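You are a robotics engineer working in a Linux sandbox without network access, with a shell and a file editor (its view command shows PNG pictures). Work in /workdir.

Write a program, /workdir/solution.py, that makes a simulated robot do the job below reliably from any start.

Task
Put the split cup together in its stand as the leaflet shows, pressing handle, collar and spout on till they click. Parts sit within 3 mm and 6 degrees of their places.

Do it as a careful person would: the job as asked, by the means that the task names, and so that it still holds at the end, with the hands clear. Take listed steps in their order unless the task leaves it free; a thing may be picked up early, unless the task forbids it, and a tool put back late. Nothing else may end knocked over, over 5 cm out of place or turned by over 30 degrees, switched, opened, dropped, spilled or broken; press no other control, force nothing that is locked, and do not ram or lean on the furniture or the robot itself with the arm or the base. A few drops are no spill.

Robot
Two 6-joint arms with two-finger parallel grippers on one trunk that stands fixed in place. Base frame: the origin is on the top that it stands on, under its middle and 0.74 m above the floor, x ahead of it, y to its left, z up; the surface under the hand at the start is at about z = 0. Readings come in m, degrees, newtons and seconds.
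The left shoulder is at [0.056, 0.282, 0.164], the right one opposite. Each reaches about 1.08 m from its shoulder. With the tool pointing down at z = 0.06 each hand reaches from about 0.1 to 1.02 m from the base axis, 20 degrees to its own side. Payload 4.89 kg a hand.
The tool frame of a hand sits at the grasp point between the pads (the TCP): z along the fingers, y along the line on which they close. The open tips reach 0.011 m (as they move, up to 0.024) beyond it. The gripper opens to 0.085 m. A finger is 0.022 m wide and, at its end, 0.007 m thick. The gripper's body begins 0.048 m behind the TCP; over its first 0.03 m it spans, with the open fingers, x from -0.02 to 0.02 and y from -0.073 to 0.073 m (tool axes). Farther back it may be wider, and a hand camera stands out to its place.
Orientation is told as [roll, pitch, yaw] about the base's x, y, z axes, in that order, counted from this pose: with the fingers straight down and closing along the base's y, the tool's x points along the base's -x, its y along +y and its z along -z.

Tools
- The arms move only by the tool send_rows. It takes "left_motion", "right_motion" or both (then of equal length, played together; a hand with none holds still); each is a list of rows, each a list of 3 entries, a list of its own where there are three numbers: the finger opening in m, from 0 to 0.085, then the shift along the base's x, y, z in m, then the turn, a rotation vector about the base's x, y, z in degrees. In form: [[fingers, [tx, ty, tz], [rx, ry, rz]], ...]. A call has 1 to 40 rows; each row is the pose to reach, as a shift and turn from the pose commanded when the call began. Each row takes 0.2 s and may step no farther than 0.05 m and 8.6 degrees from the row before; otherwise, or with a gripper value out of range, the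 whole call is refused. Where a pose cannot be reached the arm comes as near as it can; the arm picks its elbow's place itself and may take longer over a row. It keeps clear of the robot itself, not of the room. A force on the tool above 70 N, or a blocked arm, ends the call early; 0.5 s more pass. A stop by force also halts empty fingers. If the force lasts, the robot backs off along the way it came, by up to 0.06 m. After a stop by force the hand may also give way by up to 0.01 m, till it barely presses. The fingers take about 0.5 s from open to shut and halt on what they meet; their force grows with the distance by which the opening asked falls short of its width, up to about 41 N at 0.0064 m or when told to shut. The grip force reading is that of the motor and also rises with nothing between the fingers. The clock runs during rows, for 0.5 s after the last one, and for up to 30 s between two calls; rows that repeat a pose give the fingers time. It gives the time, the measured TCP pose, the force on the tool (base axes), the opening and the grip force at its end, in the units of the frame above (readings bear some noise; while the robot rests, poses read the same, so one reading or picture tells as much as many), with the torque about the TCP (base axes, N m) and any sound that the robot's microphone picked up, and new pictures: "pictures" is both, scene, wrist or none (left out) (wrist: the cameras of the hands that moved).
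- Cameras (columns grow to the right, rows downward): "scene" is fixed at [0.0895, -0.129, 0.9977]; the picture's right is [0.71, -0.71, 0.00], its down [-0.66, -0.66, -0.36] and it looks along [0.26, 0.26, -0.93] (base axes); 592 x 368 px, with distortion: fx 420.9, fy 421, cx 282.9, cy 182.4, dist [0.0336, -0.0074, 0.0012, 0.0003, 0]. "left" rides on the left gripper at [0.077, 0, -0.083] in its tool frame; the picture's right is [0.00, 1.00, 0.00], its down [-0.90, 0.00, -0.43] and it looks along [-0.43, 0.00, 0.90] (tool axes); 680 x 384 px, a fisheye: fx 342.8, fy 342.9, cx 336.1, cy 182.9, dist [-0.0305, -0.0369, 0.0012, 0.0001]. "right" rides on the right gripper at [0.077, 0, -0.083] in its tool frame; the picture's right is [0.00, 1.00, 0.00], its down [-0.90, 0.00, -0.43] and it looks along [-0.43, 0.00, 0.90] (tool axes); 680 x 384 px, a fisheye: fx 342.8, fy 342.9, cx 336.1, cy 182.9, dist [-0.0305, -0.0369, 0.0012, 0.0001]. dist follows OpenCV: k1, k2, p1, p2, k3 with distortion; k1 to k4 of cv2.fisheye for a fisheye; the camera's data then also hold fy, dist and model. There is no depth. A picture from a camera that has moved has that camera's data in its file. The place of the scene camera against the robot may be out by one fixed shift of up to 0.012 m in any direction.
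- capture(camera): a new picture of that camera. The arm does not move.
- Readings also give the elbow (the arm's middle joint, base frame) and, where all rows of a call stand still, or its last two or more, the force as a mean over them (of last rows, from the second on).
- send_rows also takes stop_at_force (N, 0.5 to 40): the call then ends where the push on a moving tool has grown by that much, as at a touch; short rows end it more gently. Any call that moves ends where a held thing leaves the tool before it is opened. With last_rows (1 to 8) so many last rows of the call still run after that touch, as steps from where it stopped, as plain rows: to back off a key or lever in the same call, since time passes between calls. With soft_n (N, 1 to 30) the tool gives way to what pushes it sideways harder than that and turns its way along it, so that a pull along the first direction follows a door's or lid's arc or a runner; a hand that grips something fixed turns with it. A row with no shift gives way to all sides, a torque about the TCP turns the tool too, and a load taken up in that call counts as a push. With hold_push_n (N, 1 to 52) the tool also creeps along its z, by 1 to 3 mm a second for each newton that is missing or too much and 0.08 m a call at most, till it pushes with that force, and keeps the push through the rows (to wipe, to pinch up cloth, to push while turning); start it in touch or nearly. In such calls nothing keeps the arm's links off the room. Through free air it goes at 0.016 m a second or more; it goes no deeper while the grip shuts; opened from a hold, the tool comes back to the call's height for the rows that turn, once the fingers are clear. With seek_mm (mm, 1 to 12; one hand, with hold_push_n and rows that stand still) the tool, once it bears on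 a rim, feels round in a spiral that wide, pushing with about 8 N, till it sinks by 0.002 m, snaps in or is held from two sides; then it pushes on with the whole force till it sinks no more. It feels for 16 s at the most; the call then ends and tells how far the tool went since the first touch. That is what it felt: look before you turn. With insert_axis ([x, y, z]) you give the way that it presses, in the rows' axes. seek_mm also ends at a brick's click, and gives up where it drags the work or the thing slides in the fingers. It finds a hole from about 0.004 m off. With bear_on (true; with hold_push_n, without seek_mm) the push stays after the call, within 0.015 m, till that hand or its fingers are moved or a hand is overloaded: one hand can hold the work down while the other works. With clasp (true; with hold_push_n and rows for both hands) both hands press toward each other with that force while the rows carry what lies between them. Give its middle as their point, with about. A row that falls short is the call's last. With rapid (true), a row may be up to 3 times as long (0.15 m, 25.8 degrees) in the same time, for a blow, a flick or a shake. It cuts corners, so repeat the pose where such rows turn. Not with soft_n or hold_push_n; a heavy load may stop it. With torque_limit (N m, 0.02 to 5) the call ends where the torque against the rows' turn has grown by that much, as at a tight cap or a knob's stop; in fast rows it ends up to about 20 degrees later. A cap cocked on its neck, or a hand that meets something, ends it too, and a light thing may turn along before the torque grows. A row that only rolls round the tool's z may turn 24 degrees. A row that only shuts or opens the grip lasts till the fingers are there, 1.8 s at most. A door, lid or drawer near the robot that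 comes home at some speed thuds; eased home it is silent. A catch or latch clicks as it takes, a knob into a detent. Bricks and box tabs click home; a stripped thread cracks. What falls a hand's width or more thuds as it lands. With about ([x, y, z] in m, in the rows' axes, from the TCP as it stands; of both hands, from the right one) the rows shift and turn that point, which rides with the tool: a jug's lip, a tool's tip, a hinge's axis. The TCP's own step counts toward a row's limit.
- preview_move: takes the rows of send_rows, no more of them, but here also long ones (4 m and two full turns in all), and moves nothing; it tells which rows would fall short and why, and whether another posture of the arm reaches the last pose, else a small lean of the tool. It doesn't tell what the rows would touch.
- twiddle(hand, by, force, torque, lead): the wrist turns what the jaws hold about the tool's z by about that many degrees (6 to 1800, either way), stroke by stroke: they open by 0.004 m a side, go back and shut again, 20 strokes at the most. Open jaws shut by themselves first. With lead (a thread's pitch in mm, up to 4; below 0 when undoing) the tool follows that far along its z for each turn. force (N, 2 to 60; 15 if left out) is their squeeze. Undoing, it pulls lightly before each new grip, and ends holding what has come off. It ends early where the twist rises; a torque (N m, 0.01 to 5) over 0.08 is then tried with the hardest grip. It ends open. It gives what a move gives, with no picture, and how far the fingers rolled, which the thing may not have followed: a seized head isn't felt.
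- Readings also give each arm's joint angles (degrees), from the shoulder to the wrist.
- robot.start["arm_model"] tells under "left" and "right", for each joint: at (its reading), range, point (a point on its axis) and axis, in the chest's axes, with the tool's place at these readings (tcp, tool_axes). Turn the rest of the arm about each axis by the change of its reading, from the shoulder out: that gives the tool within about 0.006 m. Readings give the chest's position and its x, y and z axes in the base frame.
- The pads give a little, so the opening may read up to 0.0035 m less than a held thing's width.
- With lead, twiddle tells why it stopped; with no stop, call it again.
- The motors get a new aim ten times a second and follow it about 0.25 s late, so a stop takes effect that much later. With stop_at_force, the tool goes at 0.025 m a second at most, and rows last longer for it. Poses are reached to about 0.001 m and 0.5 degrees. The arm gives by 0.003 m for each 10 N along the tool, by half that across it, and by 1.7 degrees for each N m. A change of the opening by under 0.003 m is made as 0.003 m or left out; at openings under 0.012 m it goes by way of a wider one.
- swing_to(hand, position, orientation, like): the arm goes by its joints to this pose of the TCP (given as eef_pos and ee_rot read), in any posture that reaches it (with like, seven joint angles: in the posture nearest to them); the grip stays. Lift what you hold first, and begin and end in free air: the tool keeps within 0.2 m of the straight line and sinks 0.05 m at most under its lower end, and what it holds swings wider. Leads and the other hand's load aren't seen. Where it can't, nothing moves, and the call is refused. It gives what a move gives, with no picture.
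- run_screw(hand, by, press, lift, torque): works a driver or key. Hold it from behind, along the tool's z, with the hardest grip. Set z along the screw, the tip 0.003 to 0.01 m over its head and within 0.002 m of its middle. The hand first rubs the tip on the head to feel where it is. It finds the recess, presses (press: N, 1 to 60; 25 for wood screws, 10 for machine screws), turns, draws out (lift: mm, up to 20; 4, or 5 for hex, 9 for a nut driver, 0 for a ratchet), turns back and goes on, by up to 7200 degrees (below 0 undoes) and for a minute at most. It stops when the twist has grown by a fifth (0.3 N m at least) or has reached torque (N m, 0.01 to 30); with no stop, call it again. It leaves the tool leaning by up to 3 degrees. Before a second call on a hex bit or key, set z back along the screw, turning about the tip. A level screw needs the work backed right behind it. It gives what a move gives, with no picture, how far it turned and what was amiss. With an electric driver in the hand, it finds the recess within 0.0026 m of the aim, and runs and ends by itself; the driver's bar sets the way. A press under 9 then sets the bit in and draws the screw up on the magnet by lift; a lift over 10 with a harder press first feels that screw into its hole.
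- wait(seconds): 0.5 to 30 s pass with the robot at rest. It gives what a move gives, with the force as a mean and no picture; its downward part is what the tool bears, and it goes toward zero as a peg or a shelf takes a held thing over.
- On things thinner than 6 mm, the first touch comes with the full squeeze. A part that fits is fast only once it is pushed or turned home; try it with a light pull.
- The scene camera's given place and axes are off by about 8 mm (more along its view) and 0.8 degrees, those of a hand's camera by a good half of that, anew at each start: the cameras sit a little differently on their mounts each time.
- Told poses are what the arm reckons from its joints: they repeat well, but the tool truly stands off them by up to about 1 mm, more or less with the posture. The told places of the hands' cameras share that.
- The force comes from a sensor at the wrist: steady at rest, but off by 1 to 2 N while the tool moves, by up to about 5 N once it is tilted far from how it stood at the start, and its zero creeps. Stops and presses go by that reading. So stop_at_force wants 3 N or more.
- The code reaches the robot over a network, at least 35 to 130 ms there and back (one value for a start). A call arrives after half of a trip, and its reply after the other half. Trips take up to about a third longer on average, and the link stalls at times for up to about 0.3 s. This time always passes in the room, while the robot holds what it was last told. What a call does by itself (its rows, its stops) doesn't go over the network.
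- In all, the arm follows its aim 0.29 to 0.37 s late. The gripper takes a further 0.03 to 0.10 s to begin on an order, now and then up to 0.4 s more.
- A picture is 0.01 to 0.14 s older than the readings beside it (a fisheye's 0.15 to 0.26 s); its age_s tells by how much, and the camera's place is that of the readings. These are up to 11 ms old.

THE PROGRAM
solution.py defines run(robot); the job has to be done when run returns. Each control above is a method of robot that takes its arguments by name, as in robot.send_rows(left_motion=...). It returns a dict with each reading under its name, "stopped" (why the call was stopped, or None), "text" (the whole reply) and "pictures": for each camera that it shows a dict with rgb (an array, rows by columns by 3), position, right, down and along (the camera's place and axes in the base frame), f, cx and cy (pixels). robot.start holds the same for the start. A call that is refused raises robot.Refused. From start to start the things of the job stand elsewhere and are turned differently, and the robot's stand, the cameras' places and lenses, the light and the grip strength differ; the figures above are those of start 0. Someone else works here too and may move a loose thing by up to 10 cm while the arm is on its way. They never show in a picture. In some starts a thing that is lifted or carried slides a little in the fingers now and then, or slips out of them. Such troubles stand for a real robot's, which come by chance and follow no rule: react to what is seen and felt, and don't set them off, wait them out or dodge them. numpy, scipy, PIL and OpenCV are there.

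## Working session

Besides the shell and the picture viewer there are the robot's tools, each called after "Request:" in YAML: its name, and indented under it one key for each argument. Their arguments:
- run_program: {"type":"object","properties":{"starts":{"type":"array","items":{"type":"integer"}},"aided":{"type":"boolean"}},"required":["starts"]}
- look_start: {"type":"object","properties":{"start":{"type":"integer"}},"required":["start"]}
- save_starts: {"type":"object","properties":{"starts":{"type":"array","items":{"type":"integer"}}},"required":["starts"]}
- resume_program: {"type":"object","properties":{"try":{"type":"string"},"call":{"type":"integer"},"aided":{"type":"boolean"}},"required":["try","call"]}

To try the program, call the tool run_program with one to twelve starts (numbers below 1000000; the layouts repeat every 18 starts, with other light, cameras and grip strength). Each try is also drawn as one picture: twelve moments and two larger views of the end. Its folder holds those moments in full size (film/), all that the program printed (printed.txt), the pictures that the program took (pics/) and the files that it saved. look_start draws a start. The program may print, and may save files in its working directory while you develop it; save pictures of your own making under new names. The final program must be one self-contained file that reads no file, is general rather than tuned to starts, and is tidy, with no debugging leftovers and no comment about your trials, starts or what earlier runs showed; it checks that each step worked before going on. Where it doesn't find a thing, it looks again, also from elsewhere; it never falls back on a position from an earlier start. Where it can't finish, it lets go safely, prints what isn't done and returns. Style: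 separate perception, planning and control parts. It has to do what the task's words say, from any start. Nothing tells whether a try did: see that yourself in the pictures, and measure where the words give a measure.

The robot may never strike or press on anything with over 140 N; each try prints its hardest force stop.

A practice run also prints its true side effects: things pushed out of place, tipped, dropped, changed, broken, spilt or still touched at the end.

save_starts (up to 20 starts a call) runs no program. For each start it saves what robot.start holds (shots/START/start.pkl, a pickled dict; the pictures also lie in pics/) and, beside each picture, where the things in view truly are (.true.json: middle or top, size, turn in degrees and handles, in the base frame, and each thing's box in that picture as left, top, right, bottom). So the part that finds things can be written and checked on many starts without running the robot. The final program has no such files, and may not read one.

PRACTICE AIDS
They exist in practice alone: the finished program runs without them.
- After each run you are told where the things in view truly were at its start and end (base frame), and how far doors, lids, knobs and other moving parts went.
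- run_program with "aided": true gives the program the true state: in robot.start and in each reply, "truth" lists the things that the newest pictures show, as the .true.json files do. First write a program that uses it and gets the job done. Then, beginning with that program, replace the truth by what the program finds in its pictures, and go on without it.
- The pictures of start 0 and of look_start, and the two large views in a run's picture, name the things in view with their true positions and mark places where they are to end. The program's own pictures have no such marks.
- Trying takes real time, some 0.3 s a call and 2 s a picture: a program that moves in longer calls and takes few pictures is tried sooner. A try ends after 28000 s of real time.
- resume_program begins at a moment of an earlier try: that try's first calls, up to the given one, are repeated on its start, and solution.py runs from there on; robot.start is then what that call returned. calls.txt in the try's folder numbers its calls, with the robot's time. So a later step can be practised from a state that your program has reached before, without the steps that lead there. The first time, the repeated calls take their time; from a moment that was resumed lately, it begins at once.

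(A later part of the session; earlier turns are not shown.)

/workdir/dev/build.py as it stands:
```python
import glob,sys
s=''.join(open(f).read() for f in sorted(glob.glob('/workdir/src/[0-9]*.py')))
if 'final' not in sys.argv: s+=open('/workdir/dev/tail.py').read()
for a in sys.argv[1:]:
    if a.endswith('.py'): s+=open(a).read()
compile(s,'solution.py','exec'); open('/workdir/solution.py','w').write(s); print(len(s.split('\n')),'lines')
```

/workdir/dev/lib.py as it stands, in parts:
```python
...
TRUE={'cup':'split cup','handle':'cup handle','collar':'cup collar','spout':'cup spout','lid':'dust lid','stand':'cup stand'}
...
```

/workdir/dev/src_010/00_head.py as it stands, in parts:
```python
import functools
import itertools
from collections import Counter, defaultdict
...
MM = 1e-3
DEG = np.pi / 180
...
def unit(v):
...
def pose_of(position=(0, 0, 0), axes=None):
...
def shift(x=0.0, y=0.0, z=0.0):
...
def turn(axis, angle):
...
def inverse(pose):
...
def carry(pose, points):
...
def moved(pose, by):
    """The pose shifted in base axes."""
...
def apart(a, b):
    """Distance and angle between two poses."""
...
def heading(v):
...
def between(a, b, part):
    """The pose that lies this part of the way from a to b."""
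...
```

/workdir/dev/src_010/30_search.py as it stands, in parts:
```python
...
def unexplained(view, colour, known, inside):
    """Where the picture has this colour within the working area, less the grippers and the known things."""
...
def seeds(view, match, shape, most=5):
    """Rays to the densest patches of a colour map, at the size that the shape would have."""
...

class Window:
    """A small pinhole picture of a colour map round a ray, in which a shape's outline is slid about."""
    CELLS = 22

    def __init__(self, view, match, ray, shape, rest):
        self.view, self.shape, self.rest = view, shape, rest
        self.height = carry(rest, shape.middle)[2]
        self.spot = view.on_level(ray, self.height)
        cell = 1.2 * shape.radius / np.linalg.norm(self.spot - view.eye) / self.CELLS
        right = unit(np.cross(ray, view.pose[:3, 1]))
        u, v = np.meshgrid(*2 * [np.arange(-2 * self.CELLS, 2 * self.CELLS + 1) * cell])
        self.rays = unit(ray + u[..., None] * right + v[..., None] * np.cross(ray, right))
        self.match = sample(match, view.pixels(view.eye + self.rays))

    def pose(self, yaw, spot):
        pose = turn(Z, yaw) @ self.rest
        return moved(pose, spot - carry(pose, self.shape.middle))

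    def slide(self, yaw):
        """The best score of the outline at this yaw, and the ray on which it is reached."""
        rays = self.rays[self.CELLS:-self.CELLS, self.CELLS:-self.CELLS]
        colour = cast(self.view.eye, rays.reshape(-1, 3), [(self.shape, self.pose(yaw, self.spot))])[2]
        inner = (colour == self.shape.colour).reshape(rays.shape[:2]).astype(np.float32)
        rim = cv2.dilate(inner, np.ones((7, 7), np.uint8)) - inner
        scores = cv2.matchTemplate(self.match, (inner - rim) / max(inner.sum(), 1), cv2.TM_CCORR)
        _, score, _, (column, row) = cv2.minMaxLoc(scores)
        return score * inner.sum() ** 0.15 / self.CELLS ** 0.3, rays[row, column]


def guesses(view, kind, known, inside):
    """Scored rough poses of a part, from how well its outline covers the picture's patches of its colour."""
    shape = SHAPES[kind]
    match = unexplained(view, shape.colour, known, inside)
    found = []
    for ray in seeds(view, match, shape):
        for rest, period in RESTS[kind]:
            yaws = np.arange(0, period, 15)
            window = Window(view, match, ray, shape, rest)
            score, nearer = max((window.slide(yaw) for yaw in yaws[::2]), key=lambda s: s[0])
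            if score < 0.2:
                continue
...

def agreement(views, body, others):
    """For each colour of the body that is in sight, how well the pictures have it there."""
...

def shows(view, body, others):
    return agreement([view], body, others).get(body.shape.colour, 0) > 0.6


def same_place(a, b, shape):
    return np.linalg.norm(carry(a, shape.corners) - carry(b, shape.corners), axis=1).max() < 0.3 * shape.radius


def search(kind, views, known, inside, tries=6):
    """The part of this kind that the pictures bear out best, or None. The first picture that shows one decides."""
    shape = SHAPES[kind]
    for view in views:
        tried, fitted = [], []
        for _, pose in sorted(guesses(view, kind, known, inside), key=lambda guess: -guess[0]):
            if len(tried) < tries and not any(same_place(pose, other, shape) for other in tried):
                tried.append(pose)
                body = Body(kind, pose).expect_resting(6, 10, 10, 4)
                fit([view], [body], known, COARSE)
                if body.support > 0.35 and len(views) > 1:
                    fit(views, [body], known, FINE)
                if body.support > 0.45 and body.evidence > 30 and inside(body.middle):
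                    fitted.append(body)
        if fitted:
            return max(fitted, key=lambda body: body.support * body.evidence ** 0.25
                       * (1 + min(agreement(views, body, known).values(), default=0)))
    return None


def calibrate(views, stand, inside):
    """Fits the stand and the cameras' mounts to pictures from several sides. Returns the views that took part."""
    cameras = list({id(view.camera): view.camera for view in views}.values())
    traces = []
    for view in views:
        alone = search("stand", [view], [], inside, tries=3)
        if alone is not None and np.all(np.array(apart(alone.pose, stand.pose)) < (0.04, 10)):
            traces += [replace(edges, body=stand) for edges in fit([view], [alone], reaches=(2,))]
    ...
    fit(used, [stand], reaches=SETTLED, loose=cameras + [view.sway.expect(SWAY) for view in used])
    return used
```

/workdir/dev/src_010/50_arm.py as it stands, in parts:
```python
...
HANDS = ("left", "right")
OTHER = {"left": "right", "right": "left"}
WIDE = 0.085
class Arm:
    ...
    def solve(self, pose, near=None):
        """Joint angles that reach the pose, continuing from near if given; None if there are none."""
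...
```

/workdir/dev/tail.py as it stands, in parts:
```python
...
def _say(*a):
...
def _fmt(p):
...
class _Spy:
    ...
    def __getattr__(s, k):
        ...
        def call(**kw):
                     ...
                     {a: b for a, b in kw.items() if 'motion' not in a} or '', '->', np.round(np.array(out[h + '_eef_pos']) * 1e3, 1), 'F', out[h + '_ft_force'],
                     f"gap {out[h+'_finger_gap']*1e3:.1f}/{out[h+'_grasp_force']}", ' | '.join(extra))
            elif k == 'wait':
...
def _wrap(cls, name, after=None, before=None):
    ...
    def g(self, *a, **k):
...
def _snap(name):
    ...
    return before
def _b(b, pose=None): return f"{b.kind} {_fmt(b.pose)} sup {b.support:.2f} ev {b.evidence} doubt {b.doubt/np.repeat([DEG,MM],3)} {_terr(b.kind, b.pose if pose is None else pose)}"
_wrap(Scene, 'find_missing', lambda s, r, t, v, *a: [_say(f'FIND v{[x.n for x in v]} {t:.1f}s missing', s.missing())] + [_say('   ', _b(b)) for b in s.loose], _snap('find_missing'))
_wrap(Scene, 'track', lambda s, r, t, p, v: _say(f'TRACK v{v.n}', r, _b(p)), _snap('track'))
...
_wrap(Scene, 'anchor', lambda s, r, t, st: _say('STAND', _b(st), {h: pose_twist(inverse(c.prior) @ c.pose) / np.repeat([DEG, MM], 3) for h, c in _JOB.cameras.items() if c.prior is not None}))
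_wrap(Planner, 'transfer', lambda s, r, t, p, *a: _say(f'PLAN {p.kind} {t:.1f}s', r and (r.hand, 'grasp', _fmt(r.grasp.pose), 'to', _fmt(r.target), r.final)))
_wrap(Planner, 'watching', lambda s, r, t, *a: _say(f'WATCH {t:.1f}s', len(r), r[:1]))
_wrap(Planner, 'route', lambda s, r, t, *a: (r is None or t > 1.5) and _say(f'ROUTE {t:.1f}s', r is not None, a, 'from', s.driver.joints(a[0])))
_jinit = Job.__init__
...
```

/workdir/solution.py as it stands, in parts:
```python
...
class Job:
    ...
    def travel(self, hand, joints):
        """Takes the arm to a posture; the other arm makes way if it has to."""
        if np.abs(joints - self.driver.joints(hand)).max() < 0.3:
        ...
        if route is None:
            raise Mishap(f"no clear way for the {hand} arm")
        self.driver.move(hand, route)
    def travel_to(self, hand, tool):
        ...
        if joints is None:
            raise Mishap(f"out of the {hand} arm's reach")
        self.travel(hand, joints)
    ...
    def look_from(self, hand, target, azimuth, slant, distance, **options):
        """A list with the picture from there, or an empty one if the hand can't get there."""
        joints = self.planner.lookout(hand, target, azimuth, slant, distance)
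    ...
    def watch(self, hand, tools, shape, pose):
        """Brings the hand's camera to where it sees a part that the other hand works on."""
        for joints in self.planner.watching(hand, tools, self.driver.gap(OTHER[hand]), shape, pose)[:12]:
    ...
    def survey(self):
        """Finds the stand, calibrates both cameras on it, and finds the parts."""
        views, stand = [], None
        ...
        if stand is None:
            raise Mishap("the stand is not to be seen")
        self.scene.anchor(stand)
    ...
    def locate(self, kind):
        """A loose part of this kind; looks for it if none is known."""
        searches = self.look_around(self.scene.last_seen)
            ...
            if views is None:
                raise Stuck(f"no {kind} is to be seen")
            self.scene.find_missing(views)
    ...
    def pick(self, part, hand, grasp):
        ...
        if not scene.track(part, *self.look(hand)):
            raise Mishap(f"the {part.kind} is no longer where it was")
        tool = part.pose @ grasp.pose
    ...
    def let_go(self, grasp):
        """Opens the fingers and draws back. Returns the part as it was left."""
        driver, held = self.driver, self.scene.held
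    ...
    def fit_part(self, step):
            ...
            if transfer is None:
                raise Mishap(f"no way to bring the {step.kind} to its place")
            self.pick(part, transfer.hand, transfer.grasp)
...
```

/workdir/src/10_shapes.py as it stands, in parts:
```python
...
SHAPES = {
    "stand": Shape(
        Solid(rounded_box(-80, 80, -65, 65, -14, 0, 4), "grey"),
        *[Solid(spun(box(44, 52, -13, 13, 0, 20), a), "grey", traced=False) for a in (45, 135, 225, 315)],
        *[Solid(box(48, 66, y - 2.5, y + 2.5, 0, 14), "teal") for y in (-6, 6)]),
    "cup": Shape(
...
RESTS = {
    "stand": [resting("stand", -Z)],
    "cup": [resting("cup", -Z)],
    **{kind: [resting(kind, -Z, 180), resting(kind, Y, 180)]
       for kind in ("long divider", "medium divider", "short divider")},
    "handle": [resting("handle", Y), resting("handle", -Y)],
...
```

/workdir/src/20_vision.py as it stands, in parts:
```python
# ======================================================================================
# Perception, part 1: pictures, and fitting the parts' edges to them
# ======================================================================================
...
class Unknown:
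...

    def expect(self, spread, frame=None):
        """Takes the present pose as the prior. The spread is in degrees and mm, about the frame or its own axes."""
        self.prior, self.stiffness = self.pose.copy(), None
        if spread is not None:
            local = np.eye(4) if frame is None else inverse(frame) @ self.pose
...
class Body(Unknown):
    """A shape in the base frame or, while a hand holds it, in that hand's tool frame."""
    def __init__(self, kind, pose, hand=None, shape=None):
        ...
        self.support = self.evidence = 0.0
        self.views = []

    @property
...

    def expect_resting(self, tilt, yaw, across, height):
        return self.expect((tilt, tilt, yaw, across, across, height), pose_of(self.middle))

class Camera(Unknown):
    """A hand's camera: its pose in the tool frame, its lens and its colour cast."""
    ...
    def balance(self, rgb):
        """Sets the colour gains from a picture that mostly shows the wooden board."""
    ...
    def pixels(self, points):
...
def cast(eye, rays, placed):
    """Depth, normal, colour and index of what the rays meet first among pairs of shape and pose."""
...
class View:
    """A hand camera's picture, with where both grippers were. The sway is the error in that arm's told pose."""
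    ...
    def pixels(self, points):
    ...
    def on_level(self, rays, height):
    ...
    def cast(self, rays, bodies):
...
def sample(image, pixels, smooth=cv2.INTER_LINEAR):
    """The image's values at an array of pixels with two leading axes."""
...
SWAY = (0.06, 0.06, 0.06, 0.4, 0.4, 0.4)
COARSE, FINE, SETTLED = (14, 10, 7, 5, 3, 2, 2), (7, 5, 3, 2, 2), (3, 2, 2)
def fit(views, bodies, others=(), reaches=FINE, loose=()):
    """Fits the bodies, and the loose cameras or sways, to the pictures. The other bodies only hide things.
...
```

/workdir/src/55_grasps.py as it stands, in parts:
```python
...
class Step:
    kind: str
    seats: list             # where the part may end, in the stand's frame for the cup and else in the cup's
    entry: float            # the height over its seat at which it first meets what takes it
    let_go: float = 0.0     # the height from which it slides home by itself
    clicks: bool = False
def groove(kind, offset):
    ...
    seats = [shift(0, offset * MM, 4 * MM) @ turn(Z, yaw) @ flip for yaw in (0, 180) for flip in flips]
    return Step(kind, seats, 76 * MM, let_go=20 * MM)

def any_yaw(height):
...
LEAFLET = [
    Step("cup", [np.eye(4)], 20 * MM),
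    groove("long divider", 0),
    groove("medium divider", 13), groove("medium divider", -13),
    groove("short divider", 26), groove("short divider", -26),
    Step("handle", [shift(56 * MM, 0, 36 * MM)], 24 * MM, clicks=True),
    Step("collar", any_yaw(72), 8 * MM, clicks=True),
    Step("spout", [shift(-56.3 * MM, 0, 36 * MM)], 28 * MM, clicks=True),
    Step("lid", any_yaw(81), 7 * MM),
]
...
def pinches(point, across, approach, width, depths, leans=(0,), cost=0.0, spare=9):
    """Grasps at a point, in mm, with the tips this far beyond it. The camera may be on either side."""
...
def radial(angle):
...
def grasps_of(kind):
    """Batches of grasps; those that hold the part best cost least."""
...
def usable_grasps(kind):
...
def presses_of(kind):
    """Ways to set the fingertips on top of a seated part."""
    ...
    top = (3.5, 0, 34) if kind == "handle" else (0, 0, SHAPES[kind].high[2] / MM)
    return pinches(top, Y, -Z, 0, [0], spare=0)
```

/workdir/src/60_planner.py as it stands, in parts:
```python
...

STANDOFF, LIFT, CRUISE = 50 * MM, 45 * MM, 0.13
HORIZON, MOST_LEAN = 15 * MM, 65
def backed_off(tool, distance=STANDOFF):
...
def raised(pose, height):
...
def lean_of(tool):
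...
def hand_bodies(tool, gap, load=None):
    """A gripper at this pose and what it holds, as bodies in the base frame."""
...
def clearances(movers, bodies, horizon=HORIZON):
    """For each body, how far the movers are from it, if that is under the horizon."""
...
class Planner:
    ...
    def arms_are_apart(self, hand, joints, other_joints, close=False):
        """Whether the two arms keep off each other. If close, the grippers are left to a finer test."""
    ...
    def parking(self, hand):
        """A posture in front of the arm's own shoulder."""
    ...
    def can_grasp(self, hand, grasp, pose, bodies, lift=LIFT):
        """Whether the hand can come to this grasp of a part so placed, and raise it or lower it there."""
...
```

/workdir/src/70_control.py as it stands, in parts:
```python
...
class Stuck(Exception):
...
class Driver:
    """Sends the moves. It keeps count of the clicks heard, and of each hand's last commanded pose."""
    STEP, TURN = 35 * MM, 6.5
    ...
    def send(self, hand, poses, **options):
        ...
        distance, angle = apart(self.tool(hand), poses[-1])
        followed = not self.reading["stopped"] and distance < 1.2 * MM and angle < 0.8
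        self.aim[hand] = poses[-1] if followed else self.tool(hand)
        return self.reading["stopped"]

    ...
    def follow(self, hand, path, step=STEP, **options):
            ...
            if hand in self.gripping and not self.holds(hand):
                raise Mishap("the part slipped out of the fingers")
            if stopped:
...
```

```bash
cd /workdir; python3 - <<'E'
def sub(f,a,b):
    s=open(f).read(); assert s.count(a)==1,(f,a,s.count(a)); open(f,'w').write(s.replace(a,b))
sub('src/70_control.py','''        followed = not self.reading["stopped"] and distance < 1.2 * MM and angle < 0.8
        self.aim[hand] = poses[-1] if followed else self.tool(hand)
''','''        followed = not self.reading["stopped"] and distance < 2 * MM and angle < 1.5
        self.aim[hand] = between(poses[-1], self.tool(hand), 0.35 if followed else 1)
''')
sub('src/70_control.py','''"""Sends the moves. It keeps count of the clicks heard, and of each hand's last commanded pose."""''','''"""Sends the moves. It counts the clicks heard, and keeps an estimate of each hand's commanded pose, its aim."""''')
sub('src/55_grasps.py','''    kind: str
    seats: list             # where the part may end, in the stand's frame for the cup and else in the cup's
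''','''    kind: str
    mate: str               # what takes the part
    seats: list             # where it may end in the mate's frame; all of them look the same
''')
sub('src/55_grasps.py','Step(kind, seats, 76','Step(kind, "cup", seats, 76')
sub('src/55_grasps.py','Step("cup", [','Step("cup", "stand", [')
sub('src/55_grasps.py','Step("handle", [','Step("handle", "cup", [')
sub('src/55_grasps.py','Step("collar", any','Step("collar", "cup", any')
sub('src/55_grasps.py','Step("spout", [','Step("spout", "cup", [')
sub('src/55_grasps.py','Step("lid", any_yaw(81)','Step("lid", "collar", any_yaw(9)')
sub('src/55_grasps.py','''    return pinches(top, Y, -Z, 0, [0], spare=0)''','''    return [] if kind == "cup" else [press for across in (X, Y) for press in pinches(top, across, -Z, 0, [0], spare=0)]''')
sub('src/20_vision.py','''        self.views = []
''','''        self.views, self.seat = [], None
''')
sub('src/20_vision.py','''    def expect(self, spread, frame=None):
        """Takes the present pose as the prior. The spread is in degrees and mm, about the frame or its own axes."""
        self.prior, self.stiffness = self.pose.copy(), None
''','''    def expect(self, spread, frame=None, prior=None):
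        """Sets the prior, by default the present pose. The spread is in degrees and mm, about the frame or its own axes."""
        self.prior, self.stiffness = (self.pose if prior is None else prior).copy(), None
''')
sub('src/20_vision.py','''    def expect_resting(self, tilt, yaw, across, height):
        return self.expect((tilt, tilt, yaw, across, across, height), pose_of(self.middle))''','''    def expect_resting(self, tilt, yaw, across, height, prior=None):
        return self.expect((tilt, tilt, yaw, across, across, height), pose_of(self.middle), prior)''')
E
cat > src/40_scene.py <<'E'


# ======================================================================================
# Perception, part 3: what is known of the scene
# ======================================================================================

KIT = ("cup", "collar", "handle", "spout", "lid", "long divider", "medium divider", "medium divider",
       "short divider", "short divider")


def swaying(views, scale=2):
    return [view.sway.expect(scale * np.array(SWAY)) for view in views]


def best_start(kind, hand, poses, views, others, spread, frame):
    """Fits a part from each of the poses and returns the pose that the pictures bear out best. The first is favoured."""
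    trials = [Body(kind, pose, hand).expect(spread, frame) for pose in poses]
    for trial in trials:
        fit(views, [trial], others, COARSE)
    merits = [merit(views, trial, others) for trial in trials]
    merits[0] *= 1.1
    return trials[int(np.argmax(merits))].pose


class Scene:
    """The stand and what is fixed with it, the loose parts, the fitted ones and the one in a hand."""

    def __init__(self):
        self.stand = self.held = self.last_seen = None
        self.fixtures, self.loose, self.fitted = [], [], []

    def bodies(self, without=None):
        return [body for body in (*self.fixtures, *self.loose, *self.fitted) if body is not without]

    def in_sight(self, *without):
        """All that can hide something in a picture."""
        return [body for body in (*self.bodies(), self.held) if body not in (None, *without) and body.kind != "room"]

    def load(self, hand):
        return self.held if self.held and self.held.hand == hand else None

    def mate(self, kind):
        return next(body for body in (self.stand, *self.fitted) if body.kind == kind)

    def inside(self, points):
        """Whether points lie over the part of the table where the kit can be."""
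        if self.stand is None:
            return (points[..., 0] > 0.05) & (points[..., 0] < 0.65) & (np.abs(points[..., 1]) < 0.6)
        local = carry(inverse(self.stand.pose), points)
        return (np.abs(local[..., 0] - 0.03) < 0.58) & (local[..., 1] > -0.4) & (local[..., 1] < 0.21)

    def anchor(self, stand):
        self.stand, self.last_seen = stand.expect(None), stand.middle
        self.fixtures = [stand, Body("board", stand.pose), Body("room", stand.pose)]

    def missing(self):
        known = Counter(body.kind for body in (*self.loose, *self.fitted, self.held) if body)
        return list((Counter(KIT) - known).elements())

    def find_missing(self, views, tumbled=False):
        for kind in self.missing():
            part = search(kind, views, self.in_sight(), self.inside, tumbled)
            if part is not None:
                part.views = [view for view in views if shows(view, part, self.in_sight())]
                self.loose.append(part)

    def forget(self, part, where):
        self.loose, self.fitted = ([body for body in group if body is not part] for group in (self.loose, self.fitted))
        self.held, self.last_seen = None if part is self.held else self.held, where

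    def track(self, part, view):
        """Brings a part at rest up to date from a new picture. Returns whether the picture bears it out."""
        others = self.in_sight(part, self.held)
        trial = Body(part.kind, part.pose).expect_resting(1.5, 2, 2.5, 1)
        fit([view], [trial], others, FINE)
        if trial.support < 0.4 or not shows(view, trial, others):
            return False
        earlier = [old for old in part.views[-3:] if shows(old, trial, others)]
        part.pose, part.views = trial.pose, earlier + [view]
        fit(part.views, [part.expect_resting(2, 3, 3, 1.5)], others, FINE, swaying(earlier, 1))
        return True

    def gauge_held(self, views, mate=None, afresh=False):
        """Measures the held part, and the part that takes it, against the stand. Returns whether it was seen.

        Afresh, it also tries the poses into which the part may have slid in the fingers.
        """
        held, spread, pads = self.held, (1.5, 4, 1.5, 3, 1, 3), shift(z=15 * MM)
        if afresh:
            slid = [shift(z=drop * MM) @ pads @ turn(Y, angle) @ inverse(pads) @ held.pose
                    for drop in (0, 7) for angle in (0, -9, 9, -20, 20, -33, 33)]
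            held.pose = best_start(held.kind, held.hand, slid, views, self.in_sight(held), spread, pads)
        bodies = [held.expect(spread, pads)] + ([self.stand] if mate else [])
        if mate not in (None, self.stand):
            bodies.append(mate.expect_resting(0.15, 1.2, 1, 0.3, mate.seat))
        fit(views, bodies, self.in_sight(*bodies), COARSE, swaying(views) if mate else [])
        return held.support > 0.4 and held.evidence > 15

    def gauge_placed(self, part, views, heights):
        """Measures a part that was let go over its seat, at about one of these heights. Returns whether it was seen."""
        starts = [moved(part.seat, height * Z) for height in heights]
        part.pose = best_start(part.kind, None, starts, views, self.in_sight(part), (2, 2, 2, 1.5, 1.5, 4), pose_of(part.middle))
        others = self.in_sight(part, self.stand)
        fit(views, [part.expect_resting(2, 2, 1.5, 4), self.stand], others, FINE, swaying(views))
        return part.support > 0.4 and part.evidence > 15 and agreement(views, part, others).get(part.shape.colour, 0) > 0.3
E
python3 - <<'E'
s=open('/workdir/src/30_search.py').read()
a=s.index('class Window:'); b=s.index('def agreement(')
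s=s[:a]+'''class Window:
    """A small pinhole picture of a colour map round a spot, in which a shape's outline is slid about."""
    CELLS = 22

    def __init__(self, view, match, spot, shape, known):
        self.view, self.shape, self.spot = view, shape, spot
        ray, cell = unit(spot - view.eye), 1.2 * shape.radius / np.linalg.norm(spot - view.eye) / self.CELLS
        right = unit(np.cross(ray, view.pose[:3, 1]))
        u, v = np.meshgrid(*2 * [np.arange(-2 * self.CELLS, 2 * self.CELLS + 1) * cell])
        rays = unit(ray + u[..., None] * right + v[..., None] * np.cross(ray, right))
        self.match = sample(match, view.pixels(view.eye + rays))
        self.rays = rays[self.CELLS:-self.CELLS, self.CELLS:-self.CELLS]
        self.open_to = view.cast(self.rays.reshape(-1, 3), known)[0] + 15 * MM

    def slide(self, attitude):
        """The best score of the outline in this attitude, and the ray on which it is reached."""
        placed = [(self.shape, centred(self.shape, attitude, self.spot))]
        depth, _, colour, _ = cast(self.view.eye, self.rays.reshape(-1, 3), placed)
        whole, inner = (mask.reshape(self.rays.shape[:2]).astype(np.float32)
                        for mask in (colour == self.shape.colour, (colour == self.shape.colour) & (depth < self.open_to)))
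        rim = cv2.dilate(whole, np.ones((7, 7), np.uint8)) - whole
        scores = cv2.matchTemplate(self.match, (inner - rim) / max(inner.sum(), 1), cv2.TM_CCORR)
        _, score, _, (column, row) = cv2.minMaxLoc(scores)
        return score * inner.sum() ** 0.15 / self.CELLS ** 0.3, self.rays[row, column]


def centred(shape, attitude, spot):
    """The shape's pose in this attitude with its middle on the spot."""
    return moved(attitude, spot - carry(attitude, shape.middle))


def resting_guesses(view, kind, known, inside):
    """Scored rough poses of a part at rest, from how well its outline covers the picture's patches of its colour."""
    shape = SHAPES[kind]
    match = unexplained(view, shape.colour, known, inside)
    for ray, (rest, period) in itertools.product(seeds(view, match, shape), RESTS[kind]):
        attitudes, height = [turn(Z, yaw) @ rest for yaw in range(0, period, 15)], carry(rest, shape.middle)[2]
        window = Window(view, match, view.on_level(ray, height), shape, [])
        score, nearer = max(map(window.slide, attitudes[::2]), key=lambda slid: slid[0])
        if score > 0.2:
            slid = list(map(Window(view, match, view.on_level(nearer, height), shape, []).slide, attitudes))
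            for k, (score, best) in enumerate(slid):
                if score >= max(0.3, slid[k - 1][0], slid[(k + 1) % len(slid)][0]):
                    yield score, centred(shape, attitudes[k], view.on_level(best, height))


def crossing(views, rays):
    """Where two rays come nearest to each other, and by how much they miss."""
    lengths = np.linalg.lstsq(np.column_stack([rays[0], -rays[1]]), views[1].eye - views[0].eye, rcond=None)[0]
    ends = [view.eye + length * ray for view, length, ray in zip(views, lengths, rays)]
    return np.mean(ends, 0), np.linalg.norm(ends[0] - ends[1])


def tumbled_guesses(views, kind, known, inside):
    """Scored rough poses of a part that may lie anyhow, from two pictures."""
    shape, count = SHAPES[kind], 110
    attitudes = [turn(Z, 137.5 * k) @ turn(Y, np.arccos(1 - (2 * k + 1) / count) / DEG) @ turn(Z, spin)
                 for k in range(count) for spin in range(0, RESTS[kind][0][1], 20)]
    matches = [unexplained(view, shape.colour, known, inside) for view in views]
    for rays in itertools.product(*[seeds(view, match, shape, 3) for view, match in zip(views, matches)]):
        spot, miss = crossing(views, rays)
        if miss < 0.6 * shape.radius and -0.02 < spot[2] < 0.18:
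            for some in (attitudes[::7], attitudes):
                windows, found = [Window(view, match, spot, shape, known) for view, match in zip(views, matches)], []
                for attitude in some:
                    scores, best = zip(*[window.slide(attitude) for window in windows])
                    middle, miss = crossing(views, best)
                    found.append((np.mean(scores) - miss / shape.radius, middle, attitude))
                score, spot, _ = max(found, key=lambda guess: guess[0])
                if score < 0.15:
                    break
            else:
                yield from ((score, centred(shape, attitude, middle)) for score, middle, attitude in found if score > 0.15)


'''+s[b:]
a=s.index('def shows('); b=s.index('def calibrate(')
s=s[:a]+'''def shows(view, body, others):
    return agreement([view], body, others).get(body.shape.colour, 0) > 0.5


def merit(views, body, others):
    """How well a fitted body's edges and colours agree with the pictures."""
    return body.support * body.evidence ** 0.25 * (1 + min(agreement(views, body, others).values(), default=0))


def same_place(a, b, shape):
    return np.linalg.norm(carry(a, shape.corners) - carry(b, shape.corners), axis=1).max() < 0.3 * shape.radius


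def search(kind, views, known, inside, tumbled=False):
    """The part of this kind that the pictures bear out best, or None. The first picture that shows one decides."""
    shape = SHAPES[kind]
    tries, spread = (30, (12, 12, 8, 8)) if tumbled else (6, (6, 10, 10, 4))
    for first in [views[:2]] if tumbled else [[view] for view in views]:
        guesses = tumbled_guesses(first, kind, known, inside) if tumbled else resting_guesses(*first, kind, known, inside)
        tried, fitted = [], []
        for _, pose in sorted(guesses, key=lambda guess: -guess[0]):
            if len(tried) < tries and not any(same_place(pose, other, shape) for other in tried):
                tried.append(pose)
                body = Body(kind, pose).expect_resting(*spread)
                fit(first, [body], known, COARSE)
                if body.support > 0.35 and len(views) > 1:
                    fit(views, [body], known, FINE)
                if body.support > 0.45 and body.evidence > 30 and inside(body.middle):
                    fitted.append(body)
        if fitted:
            return max(fitted, key=lambda body: merit(views, body, known))
    return None


'''+s[b:]
s=s.replace('search("stand", [view], [], inside, tries=3)','search("stand", [view], [], inside)')
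s=s.replace('''"""Fits the stand and the cameras' mounts to pictures from several sides. Returns the views that took part."""''','''"""Fits the stand and the cameras' mounts to pictures from several sides."""''').replace('    return used\n','')
open('/workdir/src/30_search.py','w').write(s)
E
cat > src/80_job.py <<'E'


# ======================================================================================
# The job
# ======================================================================================

NUDGES = [np.zeros(3)] + [reach * MM * radial(angle + 45 * ring) for ring, reach in enumerate((0.9, 1.6))
                          for angle in (0, 180, 90, 270)]


class Job:
    def __init__(self, robot):
        self.driver, self.scene = Driver(robot), Scene()
        self.cameras = {hand: Camera(robot.start["pictures"][hand], hand, self.driver.tool(hand)) for hand in HANDS}
        self.planner = Planner(self.driver, self.scene, self.cameras)
        self.to_do, self.spurned = list(LEAFLET), Counter()
        self.grasp = self.taken_from = None

    # ---- getting about ----

    def park(self, hand):
        """Takes an empty hand out of the way, if it can get there."""
        route = None if self.scene.load(hand) else self.planner.route(hand, self.planner.parking(hand))
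        if route:
            self.driver.move(hand, route)

    def travel(self, hand, joints):
        """Takes the arm to a posture; the other arm makes way if it has to."""
        if np.abs(joints - self.driver.joints(hand)).max() < 0.3:
            return
        route = self.planner.route(hand, joints)
        if route is None:
            self.park(OTHER[hand])
            route = self.planner.route(hand, joints)
        if route is None:
            raise Mishap(f"no clear way for the {hand} arm")
        self.driver.move(hand, route)

    def travel_to(self, hand, *tools):
        """Takes the tool to the first pose, with the other arm out of the way of all of them."""
        postures = [self.driver.arms[hand].solve(tool) for tool in tools]
        if any(joints is None for joints in postures):
            raise Mishap(f"out of the {hand} arm's reach")
        if not all(self.planner.arms_are_apart(hand, joints, self.driver.joints(OTHER[hand])) for joints in postures):
            self.park(OTHER[hand])
        self.travel(hand, postures[0])

    # ---- looking ----

    def look(self, *hands, balance=False):
        pictures = self.driver.pictures(hands)
        tools, gaps = ({hand: read(hand) for hand in HANDS} for read in (self.driver.tool, self.driver.gap))
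        for hand, rgb in zip(hands, pictures) if balance else ():
            self.cameras[hand].balance(rgb)
        return [View(self.cameras[hand], rgb, tools, gaps) for hand, rgb in zip(hands, pictures)]

    def open_wide(self, hand):
        if self.driver.opening[hand] < WIDE:
            self.driver.fingers(hand, WIDE)

    def look_from(self, hand, target, azimuth, slant, distance, **options):
        """A list with the picture from there, or an empty one if the hand can't get there."""
        joints = self.planner.lookout(hand, target, azimuth, slant, distance)
        if joints is None:
            return []
        if not self.planner.arms_are_apart(hand, joints, self.driver.joints(OTHER[hand])):
            self.park(OTHER[hand])
        if self.planner.route(hand, joints) is None:
            return []
        self.travel(hand, joints)
        self.open_wide(hand)
        return self.look(hand, **options)

    def watch(self, hand, tools, shape, pose):
        """Brings the hand's camera to where it sees a part that the other hand works on."""
        for joints in self.planner.watching(hand, tools, self.driver.gap(OTHER[hand]), shape, pose):
            route = self.planner.route(hand, joints)
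            if route:
                if np.abs(joints - self.driver.joints(hand)).max() > 0.3:
                    self.driver.move(hand, route)
                return self.open_wide(hand)

    def survey(self):
        """Finds the stand, calibrates both cameras on it, and finds the parts."""
        sides = ((1, "left"), (-1, "right"))
        for x, y in ((0.31, 0.22), (0.36, 0.08), (0.45, 0.3), (0.22, 0.1)):
            views = [view for side, hand in sides
                     for view in self.look_from(hand, np.array([x, side * y, 0]), 0, 0, 0.42, balance=True)]
            found = [search("stand", [view], [], self.scene.inside) for view in views]
            stand = max(filter(None, found), key=lambda body: body.support, default=None)
            if stand is not None:
                break
        else:
            raise Stuck("the stand is not to be seen")
        self.scene.anchor(stand)
        for side, hand in sides:
            for azimuth, slant, distance in ((-90, 20, 0.3), (-160, -5, 0.3), (-45, 42, 0.27)):
                views += self.look_from(hand, stand.middle + side * 0.04 * Y, side * azimuth, slant, distance)
            self.park(hand)
        calibrate(views, stand, self.scene.inside)
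        self.scene.anchor(stand)
        self.scene.find_missing(views)

    def look_around(self, spot):
        """Yields pairs of pictures from different sides: first of the spot, then of the whole board and round it."""
        grid = carry(self.scene.stand.pose, [(x, y, 0) for y in (0, -0.2, 0.12) for x in (-0.22, 0.22, 0, -0.4, 0.4)])
        for k, place in enumerate([spot, *grid[np.argsort(np.linalg.norm(grid - spot, axis=1))]]):
            hand = min(HANDS, key=lambda hand: np.linalg.norm(self.driver.arms[hand].points[0] - place))
            ahead = heading(place - self.driver.arms[hand].points[0])
            views = []
            for slant, distance, swings in ((0, 0.38, (0, 90, -90, 180)), (35, 0.3, (60, -60, 120, -120, 0, 180))):
                for swing in np.roll(swings, -k):
                    seen = self.look_from(hand, place * [1, 1, 0], ahead + swing, slant, distance)
                    views += seen
                    if seen:
                        break
            yield views

    def locate(self, kind):
        """A loose part of this kind; looks for it if none is known."""
        searches = self.look_around(self.scene.last_seen)
        while not any(part.kind == kind for part in self.scene.loose):
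            views = next(searches, None)
            if views is None:
                raise Stuck(f"no {kind} is to be seen")
            self.scene.find_missing(views)
            if len(views) > 1:
                self.scene.find_missing(views, tumbled=True)
        return next(part for part in self.scene.loose if part.kind == kind)

    # ---- taking hold ----

    def seats(self, step):
        return [self.scene.mate(step.mate).pose @ seat for seat in step.seats]

    def close_on(self, part, hand, grasp):
        """Goes in from the standoff and grips the part."""
        driver, tool = self.driver, part.pose @ grasp.pose
        driver.move(hand, [backed_off(tool, 40 * MM), backed_off(tool, 28 * MM)], 10 * MM)
        met = driver.feel(hand, (tool - driver.aim[hand])[:3, 3], 8)
        if not met or apart(driver.tool(hand), tool)[0] < 2.5 * MM:
            driver.grip(hand)
            if driver.holds(hand) and -4.5 * MM < driver.gap(hand) - grasp.width < 3 * MM:
                return
            driver.fingers(hand, grasp.opening)
        driver.back_off(hand)
        self.spurned[hand, grasp] += 1
        raise Mishap(f"the fingers did not get hold of the {part.kind}")

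    def pick(self, step):
        driver, scene = self.driver, self.scene
        part = self.locate(step.kind)
        choice = self.planner.choose_grasp(part, step, self.seats(step), self.spurned)
        try:
            if choice is None:
                raise Mishap(f"no way to take the {step.kind}")
            hand, grasp = choice
            driver.opening[hand] = grasp.opening
            self.travel_to(hand, backed_off(part.pose @ grasp.pose), part.pose @ grasp.pose)
            if not scene.track(part, *self.look(hand)):
                raise Mishap(f"the {part.kind} is no longer where it was")
            self.close_on(part, hand, grasp)
        finally:
            scene.forget(part, part.middle)
        scene.held, self.grasp, self.taken_from = Body(part.kind, inverse(grasp.pose), hand), grasp, part.pose
        if driver.feel(hand, LIFT * Z, 35):
            self.let_go()
            raise Mishap(f"the {part.kind} does not come free")

    def held_pose(self):
        return self.driver.tool(self.scene.held.hand) @ self.scene.held.pose

    def gauge_held(self, mate=None, afresh=False):
        held, views = self.scene.held, self.look(*HANDS)
        if not self.driver.holds(held.hand):
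            raise Mishap("the part slipped out of the fingers")
        if not (self.scene.gauge_held(views, mate, afresh) or not afresh and self.scene.gauge_held(views, mate, True)):
            raise Mishap(f"the {held.kind} can't be made out in the hand")
        self.grasp = replace(self.grasp, pose=inverse(held.pose))

    def hand_over(self, step):
        """Passes the held part to the other hand, which takes it by where it can be fitted."""
        driver, scene = self.driver, self.scene
        giver, taker, kind = scene.held.hand, OTHER[scene.held.hand], scene.held.kind
        plan = next(self.planner.handovers(giver, self.grasp, kind, step, self.seats(step), scene.bodies()), None)
        if plan is None:
            self.put_back()
            raise Mishap(f"no way to pass the {kind} to the other hand")
        self.travel_to(giver, plan.pose @ self.grasp.pose)
        driver.opening[taker] = plan.grasp.opening
        self.travel_to(taker, backed_off(self.held_pose() @ plan.grasp.pose))
        self.gauge_held(afresh=True)
        part = Body(kind, self.held_pose())
        scene.track(part, *self.look(taker))
        self.close_on(part, taker, plan.grasp)
        scene.held = Body(kind, inverse(plan.grasp.pose), taker)
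        driver.fingers(giver, self.grasp.opening)
        self.grasp = plan.grasp
        driver.back_off(giver)
        self.park(giver)

    def let_go(self):
        """Opens the fingers and draws back."""
        held = self.scene.held
        self.scene.forget(held, carry(self.held_pose(), held.shape.middle))
        self.driver.fingers(held.hand, self.grasp.opening)
        self.driver.back_off(held.hand)

    def put_back(self):
        """Sets the held part down where it was taken from or, if it can't get there, straight below."""
        hand, tool = self.scene.held.hand, self.taken_from @ self.grasp.pose
        with contextlib.suppress(Mishap):
            if lean_of(tool) < MOST_LEAN:
                self.travel_to(hand, raised(tool, LIFT))
        self.driver.feel(hand, -self.driver.tool(hand)[2, 3] * Z, 4)
        self.let_go()

    # ---- fitting ----

    def line_up(self, step, seat, nudge, afresh):
        """Brings the held part in line with its seat, just over what takes it. Returns the seat as now seen."""
        driver, held = self.driver, self.scene.held
        for _ in range(4):
            self.gauge_held(self.scene.mate(step.mate), afresh)
            pose, afresh = self.held_pose(), False
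            seat = min(self.seats(step), key=lambda seat: apart(seat, pose)[1])
            if step.kind in ("collar", "lid"):
                seat = seat @ turn(Z, heading((inverse(seat) @ pose)[:3, 0]))
            distance, angle = apart(raised(seat, step.entry + HOVER), pose)
            if distance < 1.5 * MM and angle < 1:
                break
            if angle > 3:
                driver.move(held.hand, [raised(driver.aim[held.hand], 6 * MM)], 10 * MM)
            driver.move(held.hand, [raised(seat, step.entry + HOVER + rise) @ inverse(held.pose) for rise in (3 * MM, 0)], 5 * MM)
        ready = raised(seat @ pose_of(nudge), step.entry + 3 * MM) @ inverse(held.pose)
        driver.trim(held.hand, ready, carry(inverse(ready), raised(seat, step.entry)[:3, 3]))
        return seat

    def lower(self, step, seat):
        """Feels the held part down. Returns whether it got in."""
        def height():
            return self.held_pose()[2, 3] - seat[2, 3]

        hand = self.scene.held.hand
        if not self.driver.feel(hand, -min(10 * MM, height() - step.let_go) * Z, 6, 1.5 * MM):
            self.driver.feel(hand, -(height() - step.let_go + 2 * MM * (not step.let_go)) * Z, 6, 3 * MM)
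        return height() < max(step.let_go + 2.5 * MM, 0.55 * step.entry * step.clicks)

    def insert(self, step, seat):
        """Puts the held part into its seat, trying round about if it catches on the way in."""
        driver, held = self.driver, self.scene.held
        hand = held.hand

        def tool_at(height):
            return raised(seat, height) @ inverse(held.pose)

        hover = step.entry + HOVER
        self.travel_to(hand, tool_at(hover + 6 * MM), tool_at(step.let_go))
        self.watch(OTHER[hand], [tool_at(hover), tool_at(step.let_go), backed_off(tool_at(hover))], held.shape, raised(seat, hover))
        driver.move(hand, [tool_at(hover)], 10 * MM)
        for k, nudge in enumerate(NUDGES):
            seat = self.line_up(step, seat, nudge, afresh=k == 0)
            if self.lower(step, seat):
                return
            driver.move(hand, [raised(driver.aim[hand], hover - (self.held_pose() - seat)[2, 3])], 5 * MM)
        raise Mishap(f"the {held.kind} does not go in")

    def press(self, part, hand, forces):
        """Pushes the part down with the fingertips, harder each time, till it clicks."""
        driver, bodies, clicks = self.driver, self.scene.bodies(part), self.driver.clicks
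        pose = raised(part.seat, max(0, (part.pose - part.seat)[2, 3]))
        presses = sorted(presses_of(part.kind), key=lambda press: apart(driver.tool(hand), pose @ press.pose)[1])
        press = next((press for press in presses if self.planner.can_grasp(hand, press, pose, bodies)), None)
        if press is None:
            return
        tool, driver.opening[hand] = pose @ press.pose, press.opening
        self.travel_to(hand, backed_off(tool, 30 * MM), tool)
        driver.move(hand, [backed_off(tool, 15 * MM)], 10 * MM)
        if driver.feel(hand, (part.seat @ press.pose - driver.aim[hand])[:3, 3] - 3 * MM * Z, 5, 2 * MM):
            for force in forces:
                if driver.clicks == clicks:
                    driver.push(hand, force)
        driver.back_off(hand)

    def seat_part(self, step):
        """Lets go of the inserted part and sees to it that it ends in its seat."""
        driver, scene, hand, clicks = self.driver, self.scene, self.scene.held.hand, self.clicks_before
        seat = self.seats(step)[0]
        part = Body(step.kind, raised(seat, max(0, self.held_height(step))))
        part.seat, left_at = seat, (part.pose - seat)[2, 3]
        self.let_go()
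        scene.fitted.append(part)
        for _ in range(3):
            if step.clicks and driver.clicks == clicks:
                self.press(part, hand, (20, 35, 50))
            seen = scene.gauge_placed(part, self.look(*HANDS), np.arange(0, left_at + 3 * MM, 7 * MM))
            distance, angle = np.linalg.norm(part.middle - carry(seat, part.shape.middle)), apart(part.pose, seat)[1]
            if driver.clicks > clicks if step.clicks else seen and distance < 2.5 * MM and angle < 4:
                if not seen:
                    part.pose = seat
                return
            if not seen:
                part.pose = raised(seat, left_at)
            if not step.clicks:
                self.press(part, hand, (10,))
        scene.forget(part, part.middle)
        raise Mishap(f"the {step.kind} does not go home")

    def held_height(self, step):
        shape = self.scene.held.shape
        return (carry(self.held_pose(), shape.middle) - carry(self.seats(step)[0], shape.middle))[2]

    def fit_part(self, step):
        """Carries the step on from where it stands."""
        scene = self.scene
        self.clicks_before = self.driver.clicks
        if scene.held is None:
            self.pick(step)
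        for _ in range(2):
            seat = self.planner.seat_for(scene.held.hand, self.grasp, step, self.seats(step), scene.bodies(), self.held_pose())
            if seat is not None:
                self.insert(step, seat)
                return self.seat_part(step)
            self.hand_over(step)
        raise Mishap(f"no way to bring the {step.kind} to its place")

    def take_stock(self):
        """After a mishap: notes a part that has fallen."""
        held = self.scene.held
        if held and not self.driver.holds(held.hand):
            self.scene.forget(held, carry(self.held_pose(), held.shape.middle))
            self.driver.fingers(held.hand, self.grasp.opening)

    def work(self):
        self.survey()
        while self.to_do:
            for _ in range(8):
                try:
                    self.fit_part(self.to_do[0])
                    break
                except Mishap as mishap:
                    print(f"Trying again, as {mishap}.")
                    self.take_stock()
            else:
                raise Stuck(f"the {self.to_do[0].kind} could not be fitted")
            self.to_do.pop(0)

    def finish(self):
        """Lets go safely and takes the hands clear."""
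        with contextlib.suppress(Mishap):
            self.take_stock()
            if self.scene.held:
                self.put_back()
        for hand in HANDS:
            with contextlib.suppress(Mishap):
                self.park(hand)


def run(robot):
    job = Job(robot)
    try:
        job.work()
    except (Mishap, Stuck) as trouble:
        print(f"Stopped, as {trouble}.")
    job.finish()
    print("Not fitted: " + ", ".join(step.kind for step in job.to_do) if job.to_do else "The cup is put together.")
E
python3 - <<'E'
def sub(f,a,b):
    s=open(f).read(); assert s.count(a)==1,(f,a,s.count(a)); open(f,'w').write(s.replace(a,b))
sub('/workdir/src/00_head.py','import functools\n','import contextlib\nimport functools\n')
sub('/workdir/src/60_planner.py','STANDOFF, LIFT, CRUISE = 50 * MM, 45 * MM, 0.13','STANDOFF, LIFT, HOVER, CRUISE = 50 * MM, 45 * MM, 6 * MM, 0.13')
t='/workdir/dev/tail.py'
s=open(t).read()
import re
s=s.replace("lambda s, r, t, v, *a: [_say(f'FIND v{[x.n for x in v]} {t:.1f}s missing', s.missing())] + [_say('   ', _b(b)) for b in s.loose]","lambda s, r, t, v, *a, **k: [_say(f'FIND v{[x.n for x in v]} {t:.1f}s missing', s.missing(), k)] + [_say('   ', _b(b)) for b in s.loose if not b.__dict__.get('said') and not b.__dict__.update(said=1)]")
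a=s.index("_wrap(Planner, 'transfer'"); b=s.index("_wrap(Planner, 'watching'")
s=s[:a]+"""_wrap(Planner, 'choose_grasp', lambda s, r, t, p, *a: _say(f'PLAN {p.kind} {t:.1f}s', r and (r[0], 'grasp', _fmt(r[1].pose), 'w', round(r[1].width*1e3,1), 'lean %.0f' % lean_of(p.pose @ r[1].pose))), lambda s, p, *a: _snap('plan')(s.scene, p))
_wrap(Planner, 'seat_for', lambda s, r, t, h, g, *a: _say(f'SEAT {t:.1f}s', r is not None and _fmt(r) + ' lean %.0f' % lean_of(r @ g.pose)))
_wrap(Job, 'lower', lambda s, r, t, step, seat: _say('LOWER', step.kind, r, 'height %.1f' % ((s.held_pose() - seat)[2, 3] * 1e3)))
_wrap(Job, 'hand_over', None, lambda s, *a: _say('HANDOVER'))
"""+s[b:]
s=s.replace("def _b(b, pose=None): return f\"{b.kind} {_fmt(b.pose)} sup {b.support:.2f} ev {b.evidence} doubt {b.doubt/np.repeat([DEG,MM],3)} ","def _b(b, pose=None): return f\"{b.kind} {_fmt(b.pose)} sup {b.support:.2f} ev {b.evidence} ")
s=s.replace("' | '.join(extra))","' | '.join(extra).replace('the force on the tool changed by as much as was asked', 'TOUCH').split('; the commanded')[0] + ''.join(' HEARD' + l for l in extra if l.startswith('heard')))")
s=s.replace("_wrap(Planner, 'route', lambda s, r, t, *a: (r is None or t > 1.5)","_wrap(Planner, 'route', lambda s, r, t, *a: (r is None and t > 0.1 or t > 2.5)")
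open(t,'w').write(s)
E
python3 dev/build.py; cat > dev/t3.py <<'E'
exec(open('/workdir/dev/lib.py').read())
import time,sys
for k in set(KIT):
    t0=time.time(); print(k,sum(map(len,grasps_of(k))),len(usable_grasps(k)),'%.1fs'%(time.time()-t0),end='; ')
for n in range(18):
    st=pickle.load(open(f'shots/{n}/start.pkl','rb'))
    class R: start=st
    J=Job(R); T={}
    for f in glob.glob(f'shots/{n}/**/*.true.json',recursive=True):
        j=json.load(open(f)); j=j if isinstance(j,list) else j.get('things',j)
        for t in j: T[t['name']+(str(t['centre']) if 'divider' in t['name'] else '')]=t
    if 'cup stand' not in T or 'cup handle' not in T or 'split cup' not in T: print(n,'incomplete'); continue
    S=pose_of([*T['cup stand']['centre'][:2],0.023])@turn(Z,-90); J.scene.anchor(Body('stand',S))
    def place(kind,t,rest): 
        p=turn(Z,t['yaw'])@rest; return Body(kind,moved(p,t['centre']-carry(p,SHAPES[kind].middle)))
    for k,t in T.items():
        kind={v:k for k,v in TRUE.items()}.get(t['name'],t['name'])
        if kind in KIT: J.scene.loose.append(place(kind,t,RESTS[kind][n%2 if kind=='handle' else 0][0]))
    out=[]; P=J.planner
    for step in LEAFLET:
        part=next((p for p in J.scene.loose if p.kind==step.kind),None); seats=J.seats(step)
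        if part is None: out.append('-'); part=Body(step.kind,seats[0])
        else:
            t0=time.time(); c=P.choose_grasp(part,step,seats,Counter()); J.scene.loose.remove(part)
            if c is None: out.append(step.kind+' NONE')
            else:
                s=P.seat_for(*c,step,seats,J.scene.bodies(),part.pose)
                out.append('%s:%s%d/%s'%(step.kind[:3],c[0][0],lean_of(part.pose@c[1].pose),'HO' if s is None else int(lean_of(s@c[1].pose))))
            if time.time()-t0>1.5: out.append('(%.0fs)'%(time.time()-t0))
        part.pose=seats[0]; J.scene.fitted.append(part)
    print(n,' '.join(out))
E
OMP_NUM_THREADS=1 python3 dev/t3.py
```

```text
1978 lines
cup 234 114 0.3s; short divider 80 80 0.0s; long divider 80 80 0.0s; spout 300 168 0.1s; medium divider 80 80 0.0s; lid 672 384 0.2s; collar 264 264 0.1s; handle 1200 618 0.3s; 0 cup:l14/14 lon:r0/0 med:r0/0 med:r0/0 sho:r0/0 sho:r0/0 han:r44/45 col:l0/0 spo:l0/0 lid:l0/0
1 cup:l0/0 lon:r0/0 med:r0/0 med:r0/0 sho:r0/0 sho:r0/0 han:r44/45 col:l0/0 spo:l0/0 lid:l0/0
2 cup:l0/0 lon:r0/0 med:r0/0 med:r0/0 sho:r0/0 sho:r0/0 han:r14/HO (2s) col:l0/0 spo:l0/0 lid:l0/0
3 cup:l0/0 lon:r0/0 med:r0/0 med:r0/0 sho:r0/0 sho:r0/0 han:l44/45 col:l0/0 spo:l0/0 lid:l0/0
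4 incomplete
5 cup:l0/0 lon:r0/0 med:r0/0 med:r0/0 sho:r0/0 sho:r0/0 han:r14/HO (2s) col:l0/0 spo:l0/0 lid:l0/0
6 cup:l0/0 lon:r0/0 med:r0/0 med:r0/0 sho:r0/0 sho:r0/0 han:r44/45 col:l0/0 spo:l0/0 lid:l0/0
7 cup:l0/0 lon:r0/0 med:r0/0 med:r0/0 sho:r0/0 sho:r0/0 han:l30/59 col:l0/0 spo:l0/0 lid:r0/0
8 cup:l0/0 lon:r0/0 med:r0/0 med:r0/0 sho:r0/0 sho:r0/0 han:l29/59 col:l0/0 spo:l0/0 lid:l0/0
9 cup:l0/0 lon:r0/0 med:r0/0 med:r0/0 sho:r0/0 sho:r0/0 han:r30/59 col:l0/0 spo:l0/0 lid:r0/0
10 cup:l0/0 lon:r0/0 med:r0/0 med:r0/0 sho:r0/0 sho:r0/0 han:l29/59 col:l0/0 spo:l0/0 lid:l0/0
11 incomplete
12 cup:l0/0 lon:r0/0 med:r0/0 med:r0/0 sho:r0/0 sho:r0/0 han:r44/45 col:l0/0 spo:l0/0 lid:r0/0
13 incomplete
14 cup:l0/0 lon:r0/0 med:r0/0 med:r0/0 sho:r0/0 sho:r0/0 han:r44/45 col:l0/0 spo:l0/0 lid:l0/0
15 incomplete
16 incomplete
17 cup:l0/0 lon:r0/0 med:r0/0 med:r0/0 sho:r0/0 sho:r0/0 han:l44/45 col:l0/0 spo:l0/0 lid:l0/0
```

Request:
run_program:
  starts: [0]
  aided: true

```text
start 0: the program ran to its end; ended at 0 s after 0 calls; force stops 0; side effects: none; picture: runs/012_start0/film.png
truly, at the start (base frame, m): split cup middle [0.215, 0.282, 0.049], turned -74.0 degrees; long divider middle [0.284, -0.14, 0.047], turned -90.0 degrees; medium divider middle [0.374, -0.14, 0.047], turned -90.0 degrees; medium divider middle [0.464, -0.14, 0.047], turned -90.0 degrees; short divider middle [0.329, -0.27, 0.047], turned -90.0 degrees; short divider middle [0.419, -0.27, 0.047], turned -90.0 degrees; dust lid middle [0.483, 0.06, 0.026], turned -90.0 degrees; cup handle middle [0.229, 0.434, 0.018], turned 81.0 degrees; cup collar middle [0.372, 0.228, 0.017], turned 16.0 degrees; cup spout middle [0.448, 0.37, 0.076], turned -90.0 degrees; split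 cup leaflet middle [0.65, 0.077, 0.133], turned -90.0 degrees; split cup board middle [0.373, 0.06, 0.033], turned -90.0 degrees; cup stand middle [0.343, 0.06, 0.026], turned -90.0 degrees
truly, at the end (base frame, m): split cup middle [0.215, 0.282, 0.049], turned -74.0 degrees; long divider middle [0.284, -0.14, 0.047], turned -90.0 degrees; medium divider middle [0.374, -0.14, 0.047], turned -90.0 degrees; medium divider middle [0.464, -0.14, 0.047], turned -90.0 degrees; short divider middle [0.329, -0.27, 0.047], turned -90.0 degrees; short divider middle [0.419, -0.27, 0.047], turned -90.0 degrees; dust lid middle [0.483, 0.06, 0.026], turned -90.0 degrees; cup handle middle [0.229, 0.434, 0.018], turned 81.0 degrees; cup collar middle [0.372, 0.228, 0.017], turned 16.0 degrees; cup spout middle [0.448, 0.37, 0.076], turned -90.0 degrees; split cup leaflet middle [0.65, 0.077, 0.133], turned -90.0 degrees; split cup board middle [0.373, 0.06, 0.033], turned -90.0 degrees; cup stand middle [0.343, 0.06, 0.026], turned -90.0 degrees
imuth, slant, distance)
  File "solution.py", line 1365, in lookout
    return self.posture(hand, tool, WIDE, self.scene.bodies(), 20 * MM)
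           ~~~~~~~~~~~~^^^^^^^^^^^^^^^^^^^^^^^^^^^^^^^^^^^^^^^^^^^^^^^^
  File "solution.py", line 1225, in posture
    or clearances(hand_bodies(tool, gap), bodies, 2 * margin).min() < margin):
       ~~~~~~~~~~~~~~~~~~~~~~~~~~~~~~~~~~~~~~~~~~~~~~~~~~~~~~~~~~^^
    return umr_minimum(a, axis, None, out, keepdims, initial, where)
ValueError: zero-size array to reduction operation minimum which has no identity
```

```bash
cd /workdir; python3 - <<'E'
def sub(f,a,b):
    s=open(f).read(); assert s.count(a)==1,(f,a,s.count(a)); open(f,'w').write(s.replace(a,b))
sub('/workdir/src/60_planner.py','or clearances(hand_bodies(tool, gap), bodies, 2 * margin).min() < margin):','or np.any(clearances(hand_bodies(tool, gap), bodies, 2 * margin) < margin)):')
E
python3 dev/build.py; python3 -m pyflakes solution.py 2>/dev/null | head
```

```text
1978 lines
```

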